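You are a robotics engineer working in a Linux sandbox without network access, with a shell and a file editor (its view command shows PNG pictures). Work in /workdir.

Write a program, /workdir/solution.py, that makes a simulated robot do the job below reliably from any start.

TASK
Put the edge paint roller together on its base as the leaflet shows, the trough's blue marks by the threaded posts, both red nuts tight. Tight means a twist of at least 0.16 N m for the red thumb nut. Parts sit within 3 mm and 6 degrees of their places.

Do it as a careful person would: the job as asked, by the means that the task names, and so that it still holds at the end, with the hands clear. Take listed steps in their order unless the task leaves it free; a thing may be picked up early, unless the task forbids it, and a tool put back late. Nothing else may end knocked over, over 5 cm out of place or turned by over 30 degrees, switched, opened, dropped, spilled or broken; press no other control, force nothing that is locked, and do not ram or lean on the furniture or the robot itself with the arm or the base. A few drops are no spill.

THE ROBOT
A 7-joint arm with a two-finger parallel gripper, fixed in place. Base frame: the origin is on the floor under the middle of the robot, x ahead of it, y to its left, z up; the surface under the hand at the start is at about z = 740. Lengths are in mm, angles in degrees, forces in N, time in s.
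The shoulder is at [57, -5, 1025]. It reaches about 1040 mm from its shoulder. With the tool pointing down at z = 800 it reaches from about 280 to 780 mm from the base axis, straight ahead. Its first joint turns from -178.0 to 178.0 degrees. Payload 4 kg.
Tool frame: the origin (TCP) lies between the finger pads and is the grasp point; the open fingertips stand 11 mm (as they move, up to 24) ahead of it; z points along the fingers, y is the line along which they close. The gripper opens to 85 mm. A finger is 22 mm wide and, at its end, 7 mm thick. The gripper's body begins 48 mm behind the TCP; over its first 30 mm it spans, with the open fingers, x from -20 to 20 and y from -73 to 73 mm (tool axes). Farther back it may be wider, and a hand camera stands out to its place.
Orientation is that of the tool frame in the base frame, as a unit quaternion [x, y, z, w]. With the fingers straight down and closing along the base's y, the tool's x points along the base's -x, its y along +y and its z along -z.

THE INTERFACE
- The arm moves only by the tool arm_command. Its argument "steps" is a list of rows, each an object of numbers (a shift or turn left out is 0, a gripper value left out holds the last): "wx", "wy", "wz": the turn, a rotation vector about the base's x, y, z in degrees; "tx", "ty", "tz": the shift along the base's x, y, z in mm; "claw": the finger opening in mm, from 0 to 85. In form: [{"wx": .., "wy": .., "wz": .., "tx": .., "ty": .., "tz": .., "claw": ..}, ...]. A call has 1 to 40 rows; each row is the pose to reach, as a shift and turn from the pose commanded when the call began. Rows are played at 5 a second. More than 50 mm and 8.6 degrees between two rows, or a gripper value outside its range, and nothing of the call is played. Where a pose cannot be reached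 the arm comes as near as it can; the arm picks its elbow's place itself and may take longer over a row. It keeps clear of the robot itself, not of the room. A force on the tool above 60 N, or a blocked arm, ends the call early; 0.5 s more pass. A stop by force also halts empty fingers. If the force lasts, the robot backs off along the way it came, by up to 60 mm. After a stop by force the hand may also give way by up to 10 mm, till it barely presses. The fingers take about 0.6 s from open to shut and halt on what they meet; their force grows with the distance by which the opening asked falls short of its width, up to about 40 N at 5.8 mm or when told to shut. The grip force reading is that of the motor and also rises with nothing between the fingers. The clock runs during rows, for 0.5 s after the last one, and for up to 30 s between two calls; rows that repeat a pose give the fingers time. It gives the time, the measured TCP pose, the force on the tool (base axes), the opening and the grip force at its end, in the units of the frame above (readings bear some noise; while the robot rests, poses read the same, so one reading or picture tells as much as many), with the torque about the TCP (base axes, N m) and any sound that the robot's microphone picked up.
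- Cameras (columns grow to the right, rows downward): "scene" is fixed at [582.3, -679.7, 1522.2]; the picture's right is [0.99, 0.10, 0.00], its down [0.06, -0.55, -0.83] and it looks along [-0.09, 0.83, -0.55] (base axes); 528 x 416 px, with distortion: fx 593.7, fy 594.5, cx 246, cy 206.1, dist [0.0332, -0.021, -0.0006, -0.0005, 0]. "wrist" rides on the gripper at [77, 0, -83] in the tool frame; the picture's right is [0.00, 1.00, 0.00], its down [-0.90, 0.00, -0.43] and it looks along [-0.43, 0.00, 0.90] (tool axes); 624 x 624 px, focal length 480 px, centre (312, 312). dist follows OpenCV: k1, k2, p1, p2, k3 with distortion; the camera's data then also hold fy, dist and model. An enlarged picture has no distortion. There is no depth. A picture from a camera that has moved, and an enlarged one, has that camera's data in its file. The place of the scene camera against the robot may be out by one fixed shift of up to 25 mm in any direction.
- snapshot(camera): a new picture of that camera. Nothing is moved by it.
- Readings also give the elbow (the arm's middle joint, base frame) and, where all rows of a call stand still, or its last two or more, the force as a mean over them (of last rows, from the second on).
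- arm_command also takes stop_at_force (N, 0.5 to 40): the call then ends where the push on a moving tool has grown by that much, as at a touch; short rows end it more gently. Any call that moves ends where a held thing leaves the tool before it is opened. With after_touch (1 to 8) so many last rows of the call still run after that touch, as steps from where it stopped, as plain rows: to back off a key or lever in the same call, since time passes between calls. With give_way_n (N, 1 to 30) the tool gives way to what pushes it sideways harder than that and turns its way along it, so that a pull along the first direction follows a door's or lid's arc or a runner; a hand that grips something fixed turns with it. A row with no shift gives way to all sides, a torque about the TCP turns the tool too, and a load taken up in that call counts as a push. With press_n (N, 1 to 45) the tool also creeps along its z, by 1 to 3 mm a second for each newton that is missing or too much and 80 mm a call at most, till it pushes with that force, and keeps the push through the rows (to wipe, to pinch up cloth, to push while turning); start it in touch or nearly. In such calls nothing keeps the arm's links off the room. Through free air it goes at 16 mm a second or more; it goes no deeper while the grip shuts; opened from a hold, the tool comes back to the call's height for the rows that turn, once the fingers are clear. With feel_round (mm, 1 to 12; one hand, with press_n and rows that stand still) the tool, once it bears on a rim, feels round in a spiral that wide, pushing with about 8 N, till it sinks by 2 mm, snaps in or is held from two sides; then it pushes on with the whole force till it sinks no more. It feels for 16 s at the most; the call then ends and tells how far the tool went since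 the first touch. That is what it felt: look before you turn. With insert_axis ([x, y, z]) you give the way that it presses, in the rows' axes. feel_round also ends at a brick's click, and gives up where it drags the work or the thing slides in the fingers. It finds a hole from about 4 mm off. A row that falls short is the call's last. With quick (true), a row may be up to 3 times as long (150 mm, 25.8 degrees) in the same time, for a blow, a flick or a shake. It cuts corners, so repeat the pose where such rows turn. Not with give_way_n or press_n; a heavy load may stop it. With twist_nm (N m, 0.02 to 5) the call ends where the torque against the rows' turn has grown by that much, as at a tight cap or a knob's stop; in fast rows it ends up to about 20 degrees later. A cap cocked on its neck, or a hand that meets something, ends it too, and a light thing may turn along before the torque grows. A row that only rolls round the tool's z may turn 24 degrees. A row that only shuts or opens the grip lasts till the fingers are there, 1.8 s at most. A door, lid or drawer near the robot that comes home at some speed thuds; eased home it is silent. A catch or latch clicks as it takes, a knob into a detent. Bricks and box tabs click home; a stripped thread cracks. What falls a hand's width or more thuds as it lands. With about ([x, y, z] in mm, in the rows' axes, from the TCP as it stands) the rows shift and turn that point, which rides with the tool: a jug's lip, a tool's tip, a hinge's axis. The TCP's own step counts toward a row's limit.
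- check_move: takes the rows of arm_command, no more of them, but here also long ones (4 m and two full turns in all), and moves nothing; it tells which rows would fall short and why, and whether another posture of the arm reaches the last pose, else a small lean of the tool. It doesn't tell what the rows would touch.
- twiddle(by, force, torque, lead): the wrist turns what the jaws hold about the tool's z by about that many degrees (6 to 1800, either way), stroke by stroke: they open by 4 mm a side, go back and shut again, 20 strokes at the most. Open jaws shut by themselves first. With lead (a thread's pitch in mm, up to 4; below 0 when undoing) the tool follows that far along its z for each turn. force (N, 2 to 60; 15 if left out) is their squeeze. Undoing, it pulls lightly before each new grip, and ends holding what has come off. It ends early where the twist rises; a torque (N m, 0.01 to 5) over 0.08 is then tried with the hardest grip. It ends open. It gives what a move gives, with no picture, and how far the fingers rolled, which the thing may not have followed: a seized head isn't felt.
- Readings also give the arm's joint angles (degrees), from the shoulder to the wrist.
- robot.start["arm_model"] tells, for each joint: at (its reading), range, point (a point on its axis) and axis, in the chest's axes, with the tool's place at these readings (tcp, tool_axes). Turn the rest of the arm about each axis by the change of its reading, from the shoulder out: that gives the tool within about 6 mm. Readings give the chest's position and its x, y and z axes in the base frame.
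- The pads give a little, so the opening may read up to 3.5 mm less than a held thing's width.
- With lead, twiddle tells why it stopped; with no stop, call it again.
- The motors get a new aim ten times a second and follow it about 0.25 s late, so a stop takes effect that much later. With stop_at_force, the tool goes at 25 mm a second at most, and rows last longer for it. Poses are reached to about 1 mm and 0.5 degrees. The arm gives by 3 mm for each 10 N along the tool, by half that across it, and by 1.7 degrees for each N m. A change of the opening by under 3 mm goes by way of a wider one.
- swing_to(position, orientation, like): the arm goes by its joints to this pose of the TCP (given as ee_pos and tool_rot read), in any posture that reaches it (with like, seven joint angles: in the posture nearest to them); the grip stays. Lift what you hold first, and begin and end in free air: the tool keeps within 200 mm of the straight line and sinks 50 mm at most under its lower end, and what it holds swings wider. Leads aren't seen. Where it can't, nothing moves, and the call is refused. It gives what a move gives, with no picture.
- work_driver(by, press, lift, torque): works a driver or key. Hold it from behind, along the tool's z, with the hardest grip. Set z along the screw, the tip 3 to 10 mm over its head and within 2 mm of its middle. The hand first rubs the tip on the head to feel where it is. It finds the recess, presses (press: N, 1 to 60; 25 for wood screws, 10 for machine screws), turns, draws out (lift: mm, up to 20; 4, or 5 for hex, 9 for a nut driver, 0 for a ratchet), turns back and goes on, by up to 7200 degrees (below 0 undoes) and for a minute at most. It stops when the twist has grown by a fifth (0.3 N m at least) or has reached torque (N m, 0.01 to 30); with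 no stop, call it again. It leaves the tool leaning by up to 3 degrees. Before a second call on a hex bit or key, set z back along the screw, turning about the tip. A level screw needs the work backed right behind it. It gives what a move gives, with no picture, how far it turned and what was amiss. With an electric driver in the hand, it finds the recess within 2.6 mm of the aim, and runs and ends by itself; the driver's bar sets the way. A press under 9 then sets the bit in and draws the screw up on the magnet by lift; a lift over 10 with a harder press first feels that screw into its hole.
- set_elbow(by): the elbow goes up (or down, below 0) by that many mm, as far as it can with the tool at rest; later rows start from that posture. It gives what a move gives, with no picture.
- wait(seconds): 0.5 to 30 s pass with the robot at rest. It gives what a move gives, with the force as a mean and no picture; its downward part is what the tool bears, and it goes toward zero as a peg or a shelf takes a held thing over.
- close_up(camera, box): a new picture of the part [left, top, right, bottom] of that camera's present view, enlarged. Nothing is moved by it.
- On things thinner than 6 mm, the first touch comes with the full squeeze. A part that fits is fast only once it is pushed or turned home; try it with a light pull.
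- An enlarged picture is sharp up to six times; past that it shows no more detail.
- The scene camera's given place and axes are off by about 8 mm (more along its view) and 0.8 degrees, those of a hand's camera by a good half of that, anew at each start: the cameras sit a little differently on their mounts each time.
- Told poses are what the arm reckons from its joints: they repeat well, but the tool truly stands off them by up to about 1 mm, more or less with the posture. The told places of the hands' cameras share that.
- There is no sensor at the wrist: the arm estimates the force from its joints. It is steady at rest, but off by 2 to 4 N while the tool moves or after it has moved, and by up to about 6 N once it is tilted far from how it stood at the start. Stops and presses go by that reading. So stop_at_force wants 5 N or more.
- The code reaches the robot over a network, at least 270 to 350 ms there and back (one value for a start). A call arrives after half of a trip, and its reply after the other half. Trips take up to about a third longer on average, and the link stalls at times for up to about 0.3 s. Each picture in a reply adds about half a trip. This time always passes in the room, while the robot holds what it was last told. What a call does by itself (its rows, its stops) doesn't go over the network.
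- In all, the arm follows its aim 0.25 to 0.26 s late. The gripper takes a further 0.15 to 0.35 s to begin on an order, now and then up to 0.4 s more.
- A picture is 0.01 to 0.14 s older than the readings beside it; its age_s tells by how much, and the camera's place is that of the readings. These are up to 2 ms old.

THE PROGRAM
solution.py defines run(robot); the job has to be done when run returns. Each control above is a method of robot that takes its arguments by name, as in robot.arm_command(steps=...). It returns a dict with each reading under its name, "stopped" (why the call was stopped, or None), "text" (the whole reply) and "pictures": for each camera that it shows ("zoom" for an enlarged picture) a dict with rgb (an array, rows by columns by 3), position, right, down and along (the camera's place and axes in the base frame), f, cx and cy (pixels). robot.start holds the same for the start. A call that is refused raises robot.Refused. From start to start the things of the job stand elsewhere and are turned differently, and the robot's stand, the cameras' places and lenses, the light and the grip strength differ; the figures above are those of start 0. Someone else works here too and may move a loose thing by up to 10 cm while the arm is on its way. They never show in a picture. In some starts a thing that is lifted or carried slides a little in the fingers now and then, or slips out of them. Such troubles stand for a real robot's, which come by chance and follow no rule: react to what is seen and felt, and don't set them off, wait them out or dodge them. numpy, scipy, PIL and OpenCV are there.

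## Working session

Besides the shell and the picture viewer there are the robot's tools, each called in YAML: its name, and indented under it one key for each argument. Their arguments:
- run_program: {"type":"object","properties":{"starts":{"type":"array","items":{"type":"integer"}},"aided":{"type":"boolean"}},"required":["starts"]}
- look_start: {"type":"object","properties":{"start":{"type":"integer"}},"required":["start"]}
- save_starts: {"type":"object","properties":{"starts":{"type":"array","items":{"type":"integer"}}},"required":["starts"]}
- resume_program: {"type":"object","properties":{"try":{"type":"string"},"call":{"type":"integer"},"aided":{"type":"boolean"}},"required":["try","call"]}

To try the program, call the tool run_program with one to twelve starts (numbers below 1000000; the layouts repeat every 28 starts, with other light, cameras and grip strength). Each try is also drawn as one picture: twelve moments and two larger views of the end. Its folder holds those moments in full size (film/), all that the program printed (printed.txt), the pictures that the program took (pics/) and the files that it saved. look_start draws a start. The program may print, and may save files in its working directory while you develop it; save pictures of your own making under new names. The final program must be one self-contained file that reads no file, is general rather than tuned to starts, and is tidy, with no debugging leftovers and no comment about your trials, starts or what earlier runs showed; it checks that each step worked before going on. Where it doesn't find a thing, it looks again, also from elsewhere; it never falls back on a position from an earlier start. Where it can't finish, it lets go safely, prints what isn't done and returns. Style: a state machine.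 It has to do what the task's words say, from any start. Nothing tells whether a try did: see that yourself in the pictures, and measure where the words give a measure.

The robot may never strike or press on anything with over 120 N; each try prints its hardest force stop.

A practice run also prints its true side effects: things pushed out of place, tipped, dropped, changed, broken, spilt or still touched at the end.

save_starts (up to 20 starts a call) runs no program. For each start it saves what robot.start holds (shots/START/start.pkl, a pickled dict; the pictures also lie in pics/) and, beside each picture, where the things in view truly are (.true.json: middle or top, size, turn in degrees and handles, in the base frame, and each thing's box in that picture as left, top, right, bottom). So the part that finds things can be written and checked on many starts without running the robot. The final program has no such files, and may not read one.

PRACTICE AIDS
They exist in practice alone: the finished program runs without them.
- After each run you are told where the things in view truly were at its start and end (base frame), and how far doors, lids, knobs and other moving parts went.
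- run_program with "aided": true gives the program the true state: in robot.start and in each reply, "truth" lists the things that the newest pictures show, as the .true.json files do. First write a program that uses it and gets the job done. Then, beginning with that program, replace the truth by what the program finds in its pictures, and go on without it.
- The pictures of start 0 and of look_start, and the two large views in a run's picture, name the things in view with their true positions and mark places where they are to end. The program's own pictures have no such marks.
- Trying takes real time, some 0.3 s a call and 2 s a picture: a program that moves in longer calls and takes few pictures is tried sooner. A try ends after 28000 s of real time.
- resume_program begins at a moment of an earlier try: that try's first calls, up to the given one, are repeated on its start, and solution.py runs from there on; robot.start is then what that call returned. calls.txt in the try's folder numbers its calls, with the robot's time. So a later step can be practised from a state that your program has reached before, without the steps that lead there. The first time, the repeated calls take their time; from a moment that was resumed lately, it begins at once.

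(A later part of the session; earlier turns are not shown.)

```bash
cd /workdir; ls dev dev/src; wc -l dev/src/*; cat dev/build.sh
```

```text
dev:
__pycache__
build.sh
data.py
ed.py
ex_lib.py
fing.py
lg.sh
lint.py
meas.py
meas_models.py
o.png
rect.py
resume.sh
sh.py
src
src_v1
sum.py
t_board.py
t_cal.py
t_col.py
t_col2.py
t_find.py
t_heap.py
t_heap2.py
t_mo.py
t_nut.py
t_ov.py
t_plan.py
t_post.py
t_re.py
t_reach.py
t_st.py
t_wip.py
t_wip2.py
util.py
x_drop.py
x_exp.py
x_heap.py
x_log.py
x_reach.py
x_resume.py
x_survey.py
x_truth.py

dev/src:
00_head.py
10_shape.py
20_parts.py
22_hand.py
24_kinds.py
30_view.py
40_find.py
50_arm.py
55_plan.py
60_bench.py
70_job.py
   85 dev/src/00_head.py
  158 dev/src/10_shape.py
  116 dev/src/20_parts.py
   66 dev/src/22_hand.py
  237 dev/src/24_kinds.py
  243 dev/src/30_view.py
  127 dev/src/40_find.py
  260 dev/src/50_arm.py
  121 dev/src/55_plan.py
  282 dev/src/60_bench.py
  334 dev/src/70_job.py
 2029 total
#!/bin/bash
# usage: build.sh [extra files appended]
cd /workdir; cat dev/src/*.py "$@" > solution.py; python3 -c "import solution" && wc -l solution.py
```

```bash
cd /workdir; cat dev/src/00_head.py dev/src/10_shape.py dev/src/20_parts.py dev/src/22_hand.py
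```

```text
"""Puts the edge paint roller together on its base.

Lengths are in mm, angles in degrees, forces in N. A pose is a 4 x 4 matrix.
"""
import collections
import contextlib
import functools
import itertools
from dataclasses import dataclass, field

import cv2
import numpy as np
from scipy.optimize import least_squares
from scipy.spatial import ConvexHull, KDTree
from scipy.spatial.transform import Rotation

# ---------------------------------------------------------------- geometry

X, Y, Z = np.eye(3)


def unit(v):
    v = np.asarray(v, float)
    return v / (np.linalg.norm(v, axis=-1, keepdims=True) + 1e-12)


def turn(rotvec):
    """The pose that turns about the origin by a rotation vector."""
    pose = np.eye(4)
    pose[:3, :3] = cv2.Rodrigues(np.radians(np.asarray(rotvec, float)))[0]
    return pose


def shift(x=0.0, y=0.0, z=0.0):
    pose = np.eye(4)
    pose[:3, 3] = x, y, z
    return pose


def frame(x_axis, y_axis, z_axis, origin=(0, 0, 0)):
    pose = np.eye(4)
    pose[:3] = np.column_stack([x_axis, y_axis, z_axis, origin])
    return pose


def inverse(pose):
    rot = pose[:3, :3]
    return frame(*rot, -rot.T @ pose[:3, 3])


def carry(pose, points):
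    return np.asarray(points, float) @ pose[:3, :3].T + pose[:3, 3]


def nudged(pose, step, pivot=(0, 0, 0)):
    """The pose shifted by step[:3] and turned by step[3:] about its own point pivot."""
    centre = carry(pose, pivot)
    return shift(*(centre + step[:3])) @ turn(step[3:]) @ shift(*-centre) @ pose


def offset(start, end, pivot=(0, 0, 0)):
    """The step with which nudged takes start to end."""
    spin = Rotation.from_matrix(end[:3, :3] @ start[:3, :3].T).as_rotvec(degrees=True)
    return np.r_[carry(end, pivot) - carry(start, pivot), spin]


def apart(start, end, pivot=(0, 0, 0)):
    """Distance and angle between two poses."""
    step = offset(start, end, pivot)
    return np.linalg.norm(step[:3]), np.linalg.norm(step[3:])


def tilt(pose):
    """The angle between a pose's z axis and the vertical."""
    return np.degrees(np.arccos(np.clip(pose[2, 2], -1, 1)))


def heading(v):
    return np.degrees(np.arctan2(v[1], v[0]))


def wrap(angle):
    return (angle + 180) % 360 - 180


# ------------------------------------------------------------------ shapes

UPRIGHT = np.eye(4)
ALONG_X = frame(Y, Z, X)
ALONG_Y = frame(Z, X, Y)


class Shape:
    """A rigid thing: convex solids, upright bores, and sampled edges that a camera can see.

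    An edge sample holds the centre of its rounding, its tangent, the normals
    of the two faces that meet there and the radius of the rounding.
    """

    def __init__(self, spacing, fewest=1, crease_weight=0.0):
        self.spacing, self.fewest, self.crease_weight = spacing, fewest, crease_weight
        self.samples = np.zeros((0, 13))
        self.solids = []
        self.corners = []
        self.bores = set()

    def _edge(self, at, points, tangent, first, second, radius):
        points, tangent, first, second = np.broadcast_arrays(points, tangent, first, second)
        bend = 1 + np.sum(first * second, axis=1, keepdims=True)
        core = carry(at, points - radius * (first + second) / bend)
        axes = [v @ at[:3, :3].T for v in (tangent, first, second)]
        rows = np.column_stack([core, *axes, np.full(len(core), radius)])
        self.samples = np.vstack([self.samples, rows])

    def line(self, a, b, first, second, radius=0.0, at=UPRIGHT, trim=0.0):
        a, b = np.array(a, float), np.array(b, float)
        length, tangent = np.linalg.norm(b - a) - 2 * trim, unit(b - a)
        count = max(self.fewest, int(length / self.spacing + 0.37))
        steps = trim + length * (np.arange(count) + 0.5) / count
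        self._edge(at, a + steps[:, None] * tangent, tangent, first, second, radius)

    def ring(self, size, z, face, radius=0.0, at=UPRIGHT, hole=False):
        count = max(14, int(2 * np.pi * size / self.spacing))
        angle = 2 * np.pi * (np.arange(count) + 0.5) / count
        out = np.column_stack([np.cos(angle), np.sin(angle), np.zeros(count)])
        if hole:
            self.bores.add((*at[:2, 3], size))
        self._edge(at, size * out + z * Z, np.cross(Z, out), face * Z, -out if hole else out, radius)

    def solid(self, outline, low, high, at=UPRIGHT):
        """A convex prism without edges; the outline runs anticlockwise."""
        points = np.column_stack([outline, np.zeros(len(outline))])
        sides = np.cross(unit(np.roll(points, -1, axis=0) - points), Z)
        normals = np.vstack([sides, Z, -Z]) @ at[:3, :3].T
        levels = np.r_[np.sum(sides * points, axis=1), high, -low] + normals @ at[:3, 3]
        self.solids.append((normals, levels))
        self.corners.append(carry(at, np.vstack([points + low * Z, points + high * Z])))
        return points, sides

    def prism(self, outline, low, high, radius=0.0, at=UPRIGHT, uprights=True):
        points, sides = self.solid(outline, low, high, at)
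        for i, (a, b) in enumerate(zip(points, np.roll(points, -1, axis=0))):
            self.line(a + high * Z, b + high * Z, sides[i], Z, radius, at, radius)
            self.line(a + low * Z, b + low * Z, sides[i], -Z, radius, at, radius)
            if uprights:
                self.line(a + low * Z, a + high * Z, sides[i - 1], sides[i], radius, at, radius)

    def box(self, xs, ys, zs, radius=0.0, at=UPRIGHT, edges=True):
        (x0, x1), (y0, y1) = sorted(xs), sorted(ys)
        outline = [(x0, y0), (x1, y0), (x1, y1), (x0, y1)]
        if edges:
            self.prism(outline, *zs, radius, at)
        else:
            self.solid(outline, *zs, at)

    def flanks(self, size, low, high, at=UPRIGHT, trim=0.0):
        """The two outlines of a cylinder, wherever it is seen from."""
        for a, b in ((low, high), (high, low)):
            self.line(a * Z, b * Z, 0 * Z, 0 * Z, size, at, trim)

    def cylinder(self, size, low, high, radius=0.0, at=UPRIGHT, ends=(-1, 1), smooth=True):
        self.solid(polygon(size, 12), low, high, at)
        if smooth:
            self.flanks(size, low, high, at, radius)
        for face in ends:
            self.ring(size, high if face > 0 else low, face, radius, at)

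    def depth(self, points):
        """How far points lie outside the shape (below 0: inside)."""
        depth = np.min([np.max(points @ n.T - d, axis=-1) for n, d in self.solids], axis=0)
        for x, y, size in self.bores:
            depth = np.maximum(depth, size - np.hypot(points[..., 0] - x, points[..., 1] - y))
        return depth

    def finish(self):
        """Drops the samples that are buried, or lie on a flat seam between solids."""
        core, tangent, first, second, radius = np.split(self.samples, [3, 6, 9, 12], axis=1)
        bend = 1 + np.sum(first * second, axis=1, keepdims=True)
        sharp = core + radius * (first + second) / bend
        angle = 2 * np.pi * (np.arange(24) + 0.5)[:, None, None] / 24
        around = sharp + 0.1 * (np.cos(angle) * first + np.sin(angle) * np.cross(tangent, first))
        filled = np.sum(self.depth(around) < 0, axis=0)
        keep = ~first.any(axis=1) | ((filled != 12) & (filled != 24))
        self.samples = self.samples[keep]
        self.hull = np.vstack(self.corners)
        probes = np.vstack([self.hull, sharp[keep][::2], [corners.mean(axis=0) for corners in self.corners]])
        self.probes = probes[self.depth(probes) < 0.9]
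        self.centre = (self.hull.min(axis=0) + self.hull.max(axis=0)) / 2
        self.radius = np.linalg.norm(self.hull - self.centre, axis=1).max()
        cloud = self.centre + np.ptp(self.hull, axis=0) * (np.arange(3000)[:, None] * (0.81917, 0.67104, 0.5497) % 1 - 0.5)
        self.inside = cloud[self.depth(cloud) < -1][:40]
        self.mass_centre = cloud[self.depth(cloud) < 0].mean(axis=0)
        return self

    def hides(self, points, eye, margin):
        """Which points the shape, grown by margin, hides from the eye."""
        hidden = np.zeros(len(points), bool)
        for normals, levels in self.solids:
            near = points @ normals.T - levels - margin
            slope = normals @ eye - levels - margin - near
            cross = -near / np.where(np.abs(slope) < 1e-9, 1e-9, slope)
            enter = np.where(slope <= -1e-9, cross, 0).max(axis=1)
            leave = np.where(slope > -1e-9, cross, 1).min(axis=1)
            hidden |= np.maximum(enter, 0) < np.minimum(leave, 1)
        return hidden

    def visible(self, eye):
        """Indices, places and weights of the edge samples that show from the eye."""
        core, tangent, first, second, radius = np.split(self.samples, [3, 6, 9, 12], axis=1)
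        sight = unit(eye - core)
        facing = np.array([np.sum(first * sight, axis=1), np.sum(second * sight, axis=1)])
        crease = facing.min(axis=0) > 0
        side = unit(np.cross(tangent, sight))
        side[np.sum(side * (first + second), axis=1) < 0] *= -1
        side[crease] = unit(first + second)[crease]
        points, rounding = core + radius * side, radius * first.any(axis=1, keepdims=True)
        seen = facing.max(axis=0) >= 0
        seen[seen] = ~self.hides((points + 0.45 * rounding * unit(first + second))[seen], eye, -0.1)
        weight = np.where(crease, np.maximum(0.6 / (1 + 4 * rounding[:, 0] ** 2), self.crease_weight), 1.0)
        return np.flatnonzero(seen), points[seen], weight[seen]


def polygon(size, count):
    angle = 2 * np.pi * np.arange(count) / count
    return size * np.column_stack([np.cos(angle), np.sin(angle)])


def circle(size, count):
    return np.column_stack([polygon(size, count), np.zeros(count)])


def lattice(reach, pitch, first=X, second=Y):
    """Steps within a circle in the plane of two axes."""
    count = int(reach / pitch)
    a, b = np.mgrid[-count:count + 1, -count:count + 1].reshape(2, -1, 1) * pitch
    steps = a * first + b * second
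    return steps[np.linalg.norm(steps, axis=1) <= reach + 1e-6]


def span(half):
    return -half, half


# ----------------------------------------------------------------- the kit

HALF_TURN = turn(180 * Z)
BOTH_SIDES = (UPRIGHT, HALF_TURN)

# On the base: x runs across the trough, y toward the threaded posts, z up from the table.
DECK = 14.0
POST_X, THREADED_Y, PLAIN_Y = 42.0, 37.0, -11.0
THREADED_TOP, PLAIN_TOP = 81.0, 72.0
THREAD_START, THREAD_PITCH = 6.5, 1.0
AXLE_Y = (THREADED_Y + PLAIN_Y) / 2


def base_shape():
    shape = Shape(3.0)
    shape.box(span(74.9), span(65.9), (0, DECK), 1.7)
    for side in BOTH_SIDES:
        shape.prism([(DECK, 26.5), (18, 26.5), (20, 28.5), (20, 32), (DECK, 32)], -47, 47, at=side @ ALONG_Y)
        shape.prism([(53.5, DECK), (60, DECK), (60, 20), (55.5, 20), (53.5, 18)], -20, 20, at=side @ ALONG_X)
    for x in span(POST_X):
        for y, top in ((THREADED_Y, THREADED_TOP), (PLAIN_Y, PLAIN_TOP)):
            shape.cylinder(3, DECK, top - 1.5, at=shift(x, y), ends=())
            shape.ring(2, top, 1, at=shift(x, y))
    return shape.finish()


def board_shape():
    shape = Shape(4.0)
    shape.box(span(66), span(115), (0, 6), 0.5)
    for side in BOTH_SIDES:
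        shape.box(span(62), (16, 24), (6, 14), 0.3, at=shift(y=-80) @ side)
        shape.box((3.2, 9.8), span(18), (6, 20), 0.3, at=side)
        shape.box(span(10), (17, 23), (6, 12), at=shift(y=85) @ side, edges=False)
    return shape.finish()


def trough_shape():
    shape = Shape(2.5)
    shape.box(span(24), span(51), (0, 3), edges=False)
    for side in BOTH_SIDES:
        shape.box((23, 26), span(51), (0, 30), at=side, edges=False)
        shape.box(span(24), (50, 53), (0, 30), at=side, edges=False)
        for x, y, z, out, face in ((26, 53, 30, 1, Z), (26, 53, 0, 1, -Z), (23, 50, 30, -1, Z)):
            shape.line((x, -48, z), (x, 48, z), out * X, face, 1.4, side)
            shape.line((-21, y, z), (21, y, z), out * Y, face, 1.4, side)
    for sign in (1, -1):
        for ys, top in (((34.5, 37.5), 30), ((43.5, 46.5), 30), ((-15, -12), 29.2)):
            shape.box((19 * sign, 23 * sign), ys, (3, top))
    return shape.finish()


def cheek_shape():
    shape = Shape(2.0)
    shape.box(span(6.92), span(8.5), (0, 30))
    for side in BOTH_SIDES:
        shape.box(span(6.92), (8.5, 33.9), (0, 45.9), at=side)
        for z, face in ((45.9, 1), (0, -1)):
            shape.ring(3.8, z, face, at=side @ shift(y=24), hole=True)
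    return shape.finish()


def bearing_shape():
    shape = Shape(1.2)
    shape.box(span(10.5), span(4.5), (0, 4.9))
    for side in BOTH_SIDES:
        shape.prism([(4.5, 0), (7.95, 0), (7.95, 15.45), (6, 15.45), (4.5, 13.9)], -10.5, 10.5, at=side @ ALONG_X)
        for sign in (1, -1):
            shape.box((7.6 * sign, 10.5 * sign), (7.95, 12), (0, 15.4), 0.4, at=side)
    return shape.finish()


def wiper_shape(edge_on=False):
    """Seen edge on, as in the fingers, only its short edges tell where it is: they then count for more."""
    shape = Shape(4.0, fewest=12, crease_weight=0.8) if edge_on else Shape(2.0)
    shape.box(span(22.5), span(2.5), (0, 42), 1)
    return shape.finish()


def roller_shape():
    shape = Shape(2.0)
    axle = shift(z=22) @ ALONG_X
    shape.cylinder(22, -15, 15, at=axle, smooth=False)
    for side in BOTH_SIDES:
        shape.cylinder(4, 15, 26.5, at=side @ axle, ends=())
        shape.cylinder(7, 26.5, 30.5, at=side @ axle)
        shape.cylinder(4, 30.5, 57, 0.8, at=side @ axle, ends=(1,))
    return shape.finish()


def keeper_shape():
    shape = Shape(2.0)
    shape.box(span(7.94), span(33.95), (0, 7.9))
    for side in BOTH_SIDES:
        for z, face in ((7.9, 1), (0, -1)):
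            shape.ring(3.8, z, face, at=side @ shift(y=24), hole=True)
    return shape.finish()


def nut_shape():
    shape = Shape(1.5)
    shape.prism(polygon(13.03, 12), 3, 15, uprights=False)
    shape.cylinder(7, 0, 3, ends=(-1,))
    for z, face in ((15, 1), (0, -1)):
        shape.ring(3.3, z, face, hole=True)
    return shape.finish()


def lid_shape():
    shape = Shape(2.0)
    shape.box(span(22), span(16.2), (0, 6))
    shape.box(span(26), span(20), (6, 9), 0.9)
    shape.cylinder(6.95, 9, 24, 1.1, ends=(1,))
    shape.ring(6.95, 9.2, -1)
    return shape.finish()


# ---------------------------------------------------------------- the hand

OPEN = 85.0
PAD_THICKNESS, PAD_LENGTH = 6.7, 37.5
CAMERA_REACH = 115.0


def fingertip(opening):
    """How far the fingertips stand ahead of the TCP; they swing on links."""
    return np.sqrt(57.15 ** 2 - (opening / 2 - 5.6) ** 2) - 32.45


def pad_outline(tip):
    return [(tip - PAD_LENGTH, -11), (tip - 5, -11), (tip - 1.5, -9.5), (tip, -6),
            (tip, 6), (tip - 1.5, 9.5), (tip - 5, 11), (tip - PAD_LENGTH, 11)]


def pads_shape(opening):
    """The edges of the finger pads, by which the hand camera finds its own place."""
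    shape = Shape(1.0)
    inner, tip = opening / 2, fingertip(opening)
    outer, heel = inner + PAD_THICKNESS, tip - PAD_LENGTH
    for side in BOTH_SIDES:
        shape.solid(pad_outline(tip), inner, outer, at=side @ ALONG_Y)
        shape.line((-6, inner, tip), (6, inner, tip), -Y, Z, at=side)
        for x in span(11):
            out = np.sign(x) * X
            shape.line((x, inner, tip), (x, outer, tip), out, Z, 5, side)
            shape.line((x, inner + 2, heel), (x, outer, heel), out, -Z, at=side)
            shape.line((x, inner, heel), (x, inner, tip - 5), out, -Y, at=side)
            shape.line((x, outer, heel), (x, outer, tip - 5), out, Y, at=side)
    return shape.finish()


@functools.lru_cache(maxsize=None)
def fingers_shape(opening):
    shape = Shape(5.0)
    inner, tip = opening / 2, fingertip(opening)
    for side in BOTH_SIDES:
        shape.prism(pad_outline(tip), inner, inner + PAD_THICKNESS, at=side @ ALONG_Y)
        shape.prism([(inner + 5, tip - 46), (inner + 31, tip - 46), (inner + 13.5, tip - 9), (inner + 5, tip - 6)],
                    -10, 10, at=side @ ALONG_X)
        shape.prism([(6, -100), (73, -100), (73, -60), (inner + 32, tip - 45), (inner + 3, tip - 42)],
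                    -19.5, 19.5, at=side @ ALONG_X)
    shape.box(span(20), span(30), (-100, -60))
    return shape.finish()


def wrist_shape():
    """The gripper's body, the wrist and the cameras on them."""
    shape = Shape(10.0)
    shape.prism(polygon(50, 8), -330, -75)
    shape.box((35, CAMERA_REACH), span(28), (-128, -62))
    shape.box((0, 92), span(50), (-180, -130))
    shape.box((-68, -30), span(22), (-140, -80))
    return shape.finish()


WRIST = wrist_shape()


def tool_pose(position, yaw, pitch=0.0):
    """Fingers down, with the camera on the side opposite to the heading yaw."""
    return shift(*position) @ turn(yaw * Z) @ turn((180 + pitch) * Y)
```

```bash
cd /workdir; cat dev/src/24_kinds.py dev/src/30_view.py
```

```text
# ------------------------------------------- the parts, their grips and seats

@dataclass(eq=False)
class Grip:
    """A tool pose in a part's frame. Unless the grip is square, the part may turn as the fingers close."""
    pose: np.ndarray
    width: float
    cost: float = 0.0
    square: bool = True

    def corners(self):
        """The corners of the hand in the part's frame."""
        return carry(self.pose, np.vstack([fingers_shape(round(self.width)).hull, WRIST.hull]))


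def grip_pair(axis, approach, tip, width, cost, square=True):
    """The two grips that close along an axis with the fingertips at a point."""
    tcp = tip - fingertip(width) * approach
    return [Grip(frame(np.cross(closing, approach), closing, approach, tcp), width, cost, square)
            for closing in (axis, -axis)]


def approaches(axis, pitch):
    return [carry(turn(lean * axis), X if axis[2] else -Z) for lean in np.arange(-180, 180, pitch)]


def grips(axis, width, centre, past, cost=0.0, square=True, side=(0, 0, 0)):
    """Grips that close along an axis, with the fingertips a little past a centre, from all round or from one side."""
    return [grip for approach in approaches(axis, 7.5) if approach @ side <= 0
            for grip in grip_pair(axis, approach, centre + past * approach, width, cost, square)]


def corner_grips(shape, axis):
    """Grips on the outermost faces along an axis, down to those that catch only a corner of them."""
    low, high = np.percentile(shape.hull @ axis, (0, 100))
    first = approaches(axis, 360)[0]
    plane = shape.centre + lattice(shape.radius, 1.0, first, np.cross(axis, first))
    half = ((high - low) / 2 - 0.3) * axis
    face = plane[(shape.depth(plane + half) < 0) & (shape.depth(plane - half) < 0)]
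    found = []
    for approach in approaches(axis, 15):
        side, depth = np.cross(axis, approach), face @ approach
        top = np.average(face, axis=0, weights=np.exp((depth.min() - depth) / 4))
        for bite, aside in itertools.product((4, 5.5, 7, 10, 14), (-9, -4.5, 0, 4.5, 9)):
            tip = top + aside * side + (depth.min() - 0.5 + bite - top @ approach) * approach
            behind, across = (tip - face) @ approach, np.abs((face - tip) @ side)
            touched = face[(behind > 0) & (across < np.minimum(11, 8 + behind))]
            if len(touched) >= 14:
                lever = np.linalg.norm(touched.mean(axis=0) - shape.mass_centre)
                found += grip_pair(axis, approach, tip, high - low, 4 + 200 / len(touched) + lever / 8)
    return found


def pinches(thing):
    """Grips from straight above that take a thing however it lies."""
    shape, back = thing.kind.shape, inverse(thing.pose)[:3, :3]
    found = []
    for axis, aside, past in itertools.product(circle(1, 36)[:18] @ back.T, (-8, -4, 0, 4, 8), (0, 4)):
        down = back @ -Z
        tip = shape.mass_centre + aside * np.cross(axis, down) + past * down
        near = shape.probes - tip
        near = near[(np.abs(near @ np.cross(axis, down)) < 11) & (near @ down < 0)] @ axis
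        if len(near) > 3 and 4 < np.ptp(near) < 70:
            tip = tip + (near.min() + near.max()) / 2 * axis
            found += grip_pair(axis, down, tip, np.ptp(near), 22 + abs(aside) / 2 - past, square=False)
    return found


def turns(axis, count, height=0.0):
    return [shift(z=height) @ turn(360 * k / count * axis) @ shift(z=-height) for k in range(count)]


def combined(first, second):
    return [a @ b for a in first for b in second]


# Colours as ranges of log(red / green), log(blue / green) and log(green), each against the table's.
GREEN = ((-0.8, -0.11), (-0.2, 0.14), (-1.6, 0.3))
RED = ((0.42, 2.0), (-0.3, 0.2), (-2.5, 0.3))
BLUE = ((-0.9, 0.05), (0.16, 1.5), (-2.5, 0.3))
BRASS = ((0.03, 0.6), (-2.0, -0.48), (-2.5, 0.7))
WOOD = ((0.13, 0.45), (-0.62, -0.18), (-1.2, 0.3))
BLACK = ((-0.15, 0.15), (-0.15, 0.2), (-3.5, -0.5))
PALE = ((-0.14, 0.17), (-0.2, 0.14), (-1.0, 1.5))
BARE = ((-0.07, 0.07), (-0.08, 0.08), (-0.4, 0.25))


@dataclass(eq=False)
class Kind:
    """A sort of thing. It looks and fits the same after each of its symmetries."""
    name: str
    shape: Shape
    colour: tuple
    symmetries: list
    grips: list = field(default_factory=list)
    flat_axes: tuple = ()
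    blue_marks: list = field(default_factory=list)

    def all_grips(self):
        return self.grips + [grip for axis in self.flat_axes for grip in corner_grips(self.shape, axis)]

    def resting(self, pose, level):
        """The pose, raised or lowered to stand on a level."""
        return shift(z=level - carry(pose, self.shape.hull)[:, 2].min()) @ pose

    def weight_height(self, pose):
        return carry(self.resting(pose, 0), self.shape.mass_centre)[2]

    def distinct(self, ups):
        """Poses with these directions up, leaving out those that look alike."""
        poses = []
        for up in ups:
            if all(pose[2, :3] @ same[:3, :3] @ up < 0.98 for pose in poses for same in self.symmetries):
                side = unit(np.cross(Y if abs(up[2]) > 0.99 else Z, up))
                poses.append(inverse(frame(side, np.cross(up, side), up, self.shape.centre)))
        return poses

    def stances(self):
        """The ways it can lie on a table, from upright to upside down."""
        poses = self.distinct([Z, *sorted(-ConvexHull(self.shape.hull).equations[:, :3], key=lambda up: -up[2])])
        return poses[:1] + [pose for pose in poses[1:] if all(
            self.weight_height(turn(push) @ pose) > self.weight_height(pose) for push in circle(14, 8))]

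    def attitudes(self):
        """All the ways it can lean on other things."""
        height = np.linspace(1, -1, 200)
        angle = 2.39996 * np.arange(200)
        return self.distinct(np.column_stack([*np.sqrt(1 - height ** 2) * [np.cos(angle), np.sin(angle)], height]))

    def tipped(self, stance, angle):
        """The stance tipped by an angle to each side from which it surely falls back."""
        def rights_itself(axis):
            return np.diff([self.weight_height(turn(a * axis) @ stance) for a in range(0, angle + 13, 3)]).min() > 0

        return [turn(angle * axis) @ stance for axis in filter(rights_itself, circle(1, 4))] if angle else [stance]

    def period(self, pose):
        """The turn about the vertical after which it looks the same."""
        return 360 / sum(pose[2, :3] @ same[:3, :3] @ pose[2, :3] > 0.9999 for same in self.symmetries)

    def nearest(self, pose, other):
        """Of the poses that look like pose, the one that is turned least against the other."""
        return max((pose @ s for s in self.symmetries), key=lambda same: np.sum(same[:3, :3] * other[:3, :3]))


@dataclass(eq=False)
class Thing:
    kind: Kind
    pose: np.ndarray

    @property
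    def middle(self):
        return carry(self.pose, self.kind.shape.centre)

    @property
    def hull(self):
        return carry(self.pose, self.kind.shape.hull)


def blockers(thing, things):
    """What may hide parts of a thing, as (shape, pose, margin)."""
    return [(t.kind.shape, t.pose, -0.3) for t in things
            if t is not thing and np.linalg.norm(t.middle - thing.middle) < 170]


def gap_between(shape, pose, things):
    """The least distance from a shape at a pose to the things, counted up to 20 mm."""
    least = 20.0
    for thing in things:
        other = thing.kind.shape
        if np.linalg.norm(carry(pose, shape.centre) - thing.middle) < shape.radius + other.radius + least:
            into = inverse(pose) @ thing.pose
            least = min(least, shape.depth(carry(into, other.probes)).min())
            if least < 20:
                least = min(least, other.depth(carry(inverse(into), shape.probes)).min())
    return least


NUT_FLATS = circle(1, 24)[1:12:2]

BASE = Kind("base", base_shape(), GREEN, [UPRIGHT])
BOARD = Kind("parts board", board_shape(), WOOD, [UPRIGHT])
TROUGH = Kind("trough", trough_shape(), PALE, [UPRIGHT], grips(X, 52, (0, 12, 23), 6), (X, Z),
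              [(x, y, 30) for x in span(21) for y in (36, 45)] + [(x, 40.5, 18) for x in span(26)])
CHEEK = Kind("cheek", cheek_shape(), PALE, turns(Z, 2),
             grips(Y, 68, (0, 0, 36), 9) + [g for y in span(20) for g in grips(X, 14, (0, y, 39), 7, 3)], (X, Y, Z))
BEARING = Kind("bearing", bearing_shape(), BRASS, turns(Z, 2), grips(X, 21, (0, 0, 9), 6), (X, Y))
WIPER = Kind("wiper", wiper_shape(), BLUE, combined(turns(Z, 2), turns(X, 2, 21)),
             grips(Y, 5, (0, 0, 36), 7, side=Z) + grips(Y, 5, (0, 0, 6), 7, side=-Z), (X, Y, Z))
ROLLER = Kind("roller", roller_shape(), PALE, combined(turns(Z, 2), turns(X, 48, 22)), grips(X, 30, (0, 0, 22), -6))
KEEPER = Kind("keeper", keeper_shape(), BLACK, combined(turns(Z, 2), turns(X, 2, 3.95)),
              grips(Y, 68, (0, 0, 3.95), 2.5) + grips(X, 16, (0, 0, 3.95), 2.5, 2), (X, Y, Z))
NUT = Kind("nut", nut_shape(), RED, turns(Z, 12),
           [g for axis in NUT_FLATS for g in grips(axis, 25.2, (0, 0, 9), 5.5)], NUT_FLATS)
LID = Kind("lid", lid_shape(), PALE, turns(Z, 2),
           [g for axis in circle(1, 12)[:6] for g in grips(axis, 14, (0, 0, 17), 6, 2 * axis[1], square=False)],
           (X, Y), list(circle(3, 4) + 24 * Z))

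PARTS = (TROUGH, LID, NUT, BEARING, WIPER, KEEPER, ROLLER, CHEEK)
SHELVES = {BASE: (DECK, 20), BOARD: (6, 14), TROUGH: (3, 30), CHEEK: (46,)}
HELD_SHAPES = {WIPER: wiper_shape(edge_on=True)}
SPIN_AXES = {ROLLER: X, NUT: Z}


@dataclass(eq=False)
class Seat:
    """A part's place on the base, the height above it where it meets its guides, and what guides it."""
    name: str
    kind: Kind
    pose: np.ndarray
    entry: float
    hosts: list = field(default_factory=list)


def assembly_order():
    def pair(kind, y, z, entry, hosts=()):
        return [Seat(f"{side} {kind.name}", kind, shift(x, y, z), entry, list(hosts[k:k + 1]))
                for k, (side, x) in enumerate((("left", -POST_X), ("right", POST_X)))]

    trough = Seat("trough", TROUGH, shift(z=DECK), 6)
    cheeks = pair(CHEEK, AXLE_Y, DECK, THREADED_TOP - DECK)
    bearings = pair(BEARING, AXLE_Y, 44, 16, cheeks)
    wiper = Seat("wiper", WIPER, shift(0, 40.5, 17.5), 26.5, [trough])
    roller = Seat("roller", ROLLER, shift(0, AXLE_Y, 31), 14, bearings)
    lid = Seat("lid", LID, shift(0, -32.5, 38), 6, [trough])
    return [trough, *cheeks, *bearings, wiper, roller, *pair(KEEPER, AXLE_Y, 60, THREADED_TOP - 60),
            *pair(NUT, THREADED_Y, 68, THREADED_TOP - 68), lid]


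SEATS = assembly_order()
ASIDE = Seat("table", None, UPRIGHT, 0)


# ---------------------------------------------------------------- pictures

def camera_pose(picture):
    pose = frame(picture["right"], picture["down"], picture["along"], picture["position"])
    pose[:3, :3] = Rotation.from_matrix(pose[:3, :3]).as_matrix()
    return pose


class Camera:
    """A pinhole camera at a pose."""

    def __init__(self, picture, camera):
        self.focal = picture["f"]
        self.middle = np.array([picture["cx"], picture["cy"]]) - 0.5
        self.size = np.array(picture["rgb"].shape[1::-1])
        self.camera = camera

    def project(self, points):
        local = carry(inverse(self.camera), points)
        return self.focal * local[..., :2] / np.maximum(local[..., 2:], 1.0) + self.middle

    def cells(self, points):
        """Rows and columns of the pixels at which points show."""
        pixels = np.clip(self.project(points) + 0.5, 0, self.size - 1).astype(int)
        return pixels[..., 1], pixels[..., 0]

    def on_level(self, pixels, z):
        """Where the rays through pixels meet the level z."""
        flat = (np.asarray(pixels, float) - self.middle) / self.focal
        rays = flat @ self.camera[:3, :2].T + self.camera[:3, 2]
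        return self.camera[:3, 3] + rays * (z - self.camera[2, 3]) / np.minimum(rays[..., 2:], -1e-3)

    def scale(self, point):
        """Pixels per mm at a point."""
        return self.focal / max(carry(inverse(self.camera), point)[2], 1.0)

    def within(self, pixels, border=4):
        return np.all((pixels >= border) & (pixels <= self.size - 1 - border), axis=-1)


class View(Camera):
    """One picture, with what is known to stand in its way as (shape, pose, margin)."""

    DIRECTIONS = 12
    CHANNELS = np.array([[0.33, 0.34, 0.33], [0.7, -0.7, 0.0], [0.4, 0.4, -0.8]], np.float32)

    def __init__(self, picture, camera, blockers=(), tool=None, white=None):
        super().__init__(picture, camera)
        self.picture, self.blockers, self.tool = picture, list(blockers), tool
        self.rgb = np.ascontiguousarray(picture["rgb"], np.uint8)
        self.white = self.table_colour() if white is None else white
        self.masks = {}
        light = 110 * np.log(self.rgb.astype(np.float32) + 25)
        self.tone = cv2.GaussianBlur(light @ self.CHANNELS.T, (0, 0), 0.8)

    def table_colour(self):
        """The colour of the picture's pale ground."""
        pixels = self.rgb[::4, ::4].reshape(-1, 3).astype(float)
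        pale = (np.ptp(pixels, axis=1) < 0.3 * pixels[:, 1]) & (pixels[:, 1] >= 0.6 * np.percentile(pixels[:, 1], 90))
        return np.median(pixels[pale] if pale.any() else pixels, axis=0) + 1e-3

    def mask(self, colour):
        """Which pixels have a colour (1) and which do not (0)."""
        if colour not in self.masks:
            light = np.log(cv2.GaussianBlur(self.rgb, (0, 0), 0.8) / self.white + 0.05)
            tints = light @ np.array([[1, 0, 0], [-1, -1, 1], [0, 1, 0]])
            self.masks[colour] = cv2.inRange(tints, *zip(*colour)) // 255
        return self.masks[colour]

    def coloured(self, points, colour):
        """Which points show in a colour."""
        return self.mask(colour)[self.cells(points)] > 0

    def sees(self, points, others=()):
        """Which points are in the picture and not behind something known."""
        seen = self.within(self.project(points))
        for shape, pose, margin in itertools.chain(self.blockers, others):
            back = inverse(pose)
            seen[seen] = ~shape.hides(carry(back, points[seen]), carry(back, self.camera[:3, 3]), margin)
        return seen

    def edges_of(self, shape, pose, others=()):
        """Indices, places (in the shape's frame) and weights of the edge samples in sight."""
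        index, points, weight = shape.visible(carry(inverse(pose), self.camera[:3, 3]))
        seen = self.sees(carry(pose, points), others)
        return index[seen], points[seen], weight[seen]

    def across(self, pose, points, tangents):
        """Pixels of edge samples and the picture's directions across them."""
        pixels = self.project(carry(pose, points))
        along = unit(self.project(carry(pose, points + 0.05 * tangents)) - pixels)
        return pixels, along[:, ::-1] * (1, -1)

    def nearest_edge(self, pixels, normals, reach):
        """How far along each normal the picture has an edge, and how clear it is (0 to 1)."""
        steps = np.arange(-reach - 2, reach + 3)
        sideways = normals[:, ::-1] * (1, -1)
        grid = pixels[:, None] + steps[:, None] * normals[:, None]
        profile = np.mean([cv2.remap(self.tone, (grid + k * sideways[:, None]).astype(np.float32), None,
                                     cv2.INTER_LINEAR, borderMode=cv2.BORDER_REPLICATE)
                           for k in (-3, -1.5, 0, 1.5, 3)], axis=0)
        slope = np.linalg.norm(profile[:, 2:] - profile[:, :-2], axis=2) / 2
        before, here, after = slope[:, :-2], slope[:, 1:-1], slope[:, 2:]
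        strongest = cv2.dilate(slope, np.ones((1, 9), np.uint8))[:, 1:-1]
        peak = (here >= before) & (here > after) & (here > 1.3) & (here > 0.3 * strongest)
        clear = peak * here / (here + 3)
        best = np.argmax(clear * np.exp(-1.5 * (steps[2:-2] / reach) ** 2), axis=1)
        a, b, c, clear = (v[np.arange(len(best)), best] for v in (before, here, after, clear))
        return best - reach + np.clip(0.5 * (a - c) / np.minimum(a - 2 * b + c, -1e-6), -0.5, 0.5), clear

    def gaps(self):
        """For each edge direction, every pixel's distance from an edge that runs so, in quarter pixels."""
        smooth = cv2.GaussianBlur(self.tone, (0, 0), 0.6)
        dx, dy = (cv2.Sobel(smooth, cv2.CV_32F, *order) for order in ((1, 0), (0, 1)))
        channel = np.argmax(dx ** 2 + dy ** 2, axis=2)[..., None]
        dx, dy = (np.take_along_axis(d, channel, 2)[..., 0] for d in (dx, dy))
        floor = max(9.0, 2.5 * float(np.percentile(np.hypot(dx, dy), 35)))
        edge = cv2.Canny((8 * dx).astype(np.int16), (8 * dy).astype(np.int16),
                         8 * floor, 16 * floor, L2gradient=True) > 0
        rows, columns = np.nonzero(edge)
        angle = np.degrees(np.arctan2(dy[edge], dx[edge]))
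        maps = np.ones((self.DIRECTIONS, *edge.shape), np.uint8)
        for k, free in enumerate(maps):
            runs_so = np.abs(wrap(2 * angle - 360 * k / self.DIRECTIONS)) < 36
            free[rows[runs_so], columns[runs_so]] = 0
            free[:] = np.minimum(cv2.distanceTransform(free, cv2.DIST_L2, 3), 63) * 4
        maps[:, [0, -1]] = maps[:, :, [0, -1]] = 255
        return maps

    def edge_distance(self, points):
        """How many pixels from the nearest edge the points show."""
        return self.gaps[(slice(None), *self.cells(points))].min(axis=0) / 4

    def agreement(self, points, tangents, steps, tolerance):
        """How well edge samples lie on edges (0 to 1) when shifted by each of the steps."""
        middle = steps.mean(axis=0)
        _, normals = self.across(shift(*middle), points, tangents)
        planes = np.round(heading(normals.T) * self.DIRECTIONS / 180).astype(np.int32) % self.DIRECTIONS
        width = 4 * max(1.5, tolerance * self.scale(points.mean(axis=0) + middle))
        worth = np.exp(-(np.arange(256, dtype=np.float32) / width) ** 2)
        local = carry(inverse(self.camera), points).astype(np.float32)
        moves = (steps @ self.camera[:3, :3]).astype(np.float32)
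        zoom = np.float32(self.focal) / np.maximum(local[:, 2] + moves[:, 2:], 1)
        columns, rows = (np.clip((local[:, k] + moves[:, k, None]) * zoom + float(self.middle[k] + 0.5),
                                 0, int(self.size[k]) - 1).astype(np.int32) for k in (0, 1))
        return worth[self.gaps[planes, rows, columns]].mean(axis=1)


@dataclass
class Match:
    """Edge samples of a shape paired with lines in one picture."""
    view: View
    index: np.ndarray
    points: np.ndarray
    normals: np.ndarray
    levels: np.ndarray
    weight: np.ndarray
    clear: np.ndarray

    def errors(self, pose):
        return np.sum(self.normals * self.view.project(carry(pose, self.points)), axis=1) - self.levels


def match_edges(view, shape, pose, reach, others=()):
    index, points, weight = view.edges_of(shape, pose, others)
    if len(index) < 6:
        return None
    pixels, normals = view.across(pose, points, shape.samples[index, 3:6])
    found, clear = view.nearest_edge(pixels, normals, reach)
    return Match(view, index, points, normals, np.sum(normals * pixels, axis=1) + found, weight, clear)


def refine(views, shape, pose, freedom, others=(), axes=UPRIGHT, reaches=(7, 5, 4, 3, 3)):
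    """Fits a pose to the edges in the views.

    freedom tells how far it may plausibly shift along and turn about the
    given axes. Returns the pose and the share of its edges that were found.
    """
    start, share = pose, 0.0
    basis = np.kron(np.eye(2), axes[:3, :3]) * np.asarray(freedom, float)
    for reach in reaches:
        matches = [m for m in (match_edges(v, shape, pose, reach, others) for v in views) if m]
        if not matches:
            return start, 0.0
        weight = np.concatenate([m.weight for m in matches])
        clear = np.concatenate([m.clear for m in matches])

        def errors(trial):
            return np.concatenate([m.errors(trial) for m in matches])

        error = errors(pose)
        slopes = np.column_stack([(errors(nudged(pose, 0.01 * b, shape.centre)) - error) / 0.01 for b in basis.T])
        drift = np.linalg.solve(basis, offset(start, pose, shape.centre))
        step = np.zeros(6)
        for spread in (0.5 * reach, 0.3 * reach, 0.2 * reach):
            trust = 0.5 * weight * clear / (1 + ((error + slopes @ step) / spread) ** 2)
            step = -np.linalg.solve(slopes.T * trust @ slopes + np.eye(6), slopes.T * trust @ error + drift)
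        pose = nudged(pose, basis @ step, shape.centre)
        share = np.sum(weight * (clear > 0) * (np.abs(errors(pose)) < 1.3)) / np.sum(weight)
    return pose, float(share)


def support(view, shape, pose, others=()):
    """The share of a shape's edges that the view shows where the pose has them."""
    match = match_edges(view, shape, pose, 3, others)
    if match is None:
        return 0.0
    return float(np.average((match.clear > 0) & (np.abs(match.errors(pose)) < 1.5), weights=match.weight))


def spread_out(weight, count):
    """Indices of up to count samples, evenly spread by weight."""
    total = np.cumsum(weight)
    return np.unique(np.searchsorted(total, (np.arange(count) + 0.5) / count * total[-1]))


def slide(view, shape, pose, steps, tolerance, others=()):
    """How well a shape agrees with the view when shifted from the pose by each of the steps."""
    index, points, weight = view.edges_of(shape, pose, others)
    if len(index) < 6:
        return np.zeros(len(steps))
    some = spread_out(weight, 110)
    tangents = shape.samples[index[some], 3:6] @ pose[:3, :3].T
    return view.agreement(carry(pose, points[some]), tangents, steps, tolerance)


def track(view, shape, pose, reach, freedom, others=(), axes=UPRIGHT, swing=0.0):
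    """Finds a shape that may have slid by reach in the axes' xy plane and turned by swing about their z."""
    pitch = max(0.6, reach / 14)
    steps = lattice(reach, pitch, axes[:3, 0], axes[:3, 1])
    count = int(np.radians(swing) * shape.radius / (1.3 * pitch))
    guesses = []
    for angle in np.arange(-count, count + 1) * swing / max(count, 1):
        turned = nudged(pose, np.r_[0, 0, 0, angle * axes[:3, 2]], shape.centre)
        scores = slide(view, shape, turned, steps, pitch, others)
        guesses.append((scores.max(), shift(*steps[scores.argmax()]) @ turned))
    good = max(score for score, _ in guesses) - 0.08
    starts = [pose] + [guess for score, guess in guesses if score > good]
    fits = [refine([view], shape, start, freedom, others, axes) for start in starts]
    return max(fits, key=lambda fit: fit[1] + 0.03 * (fit is fits[0]) - 0.007 * apart(pose, fit[0])[1])
```

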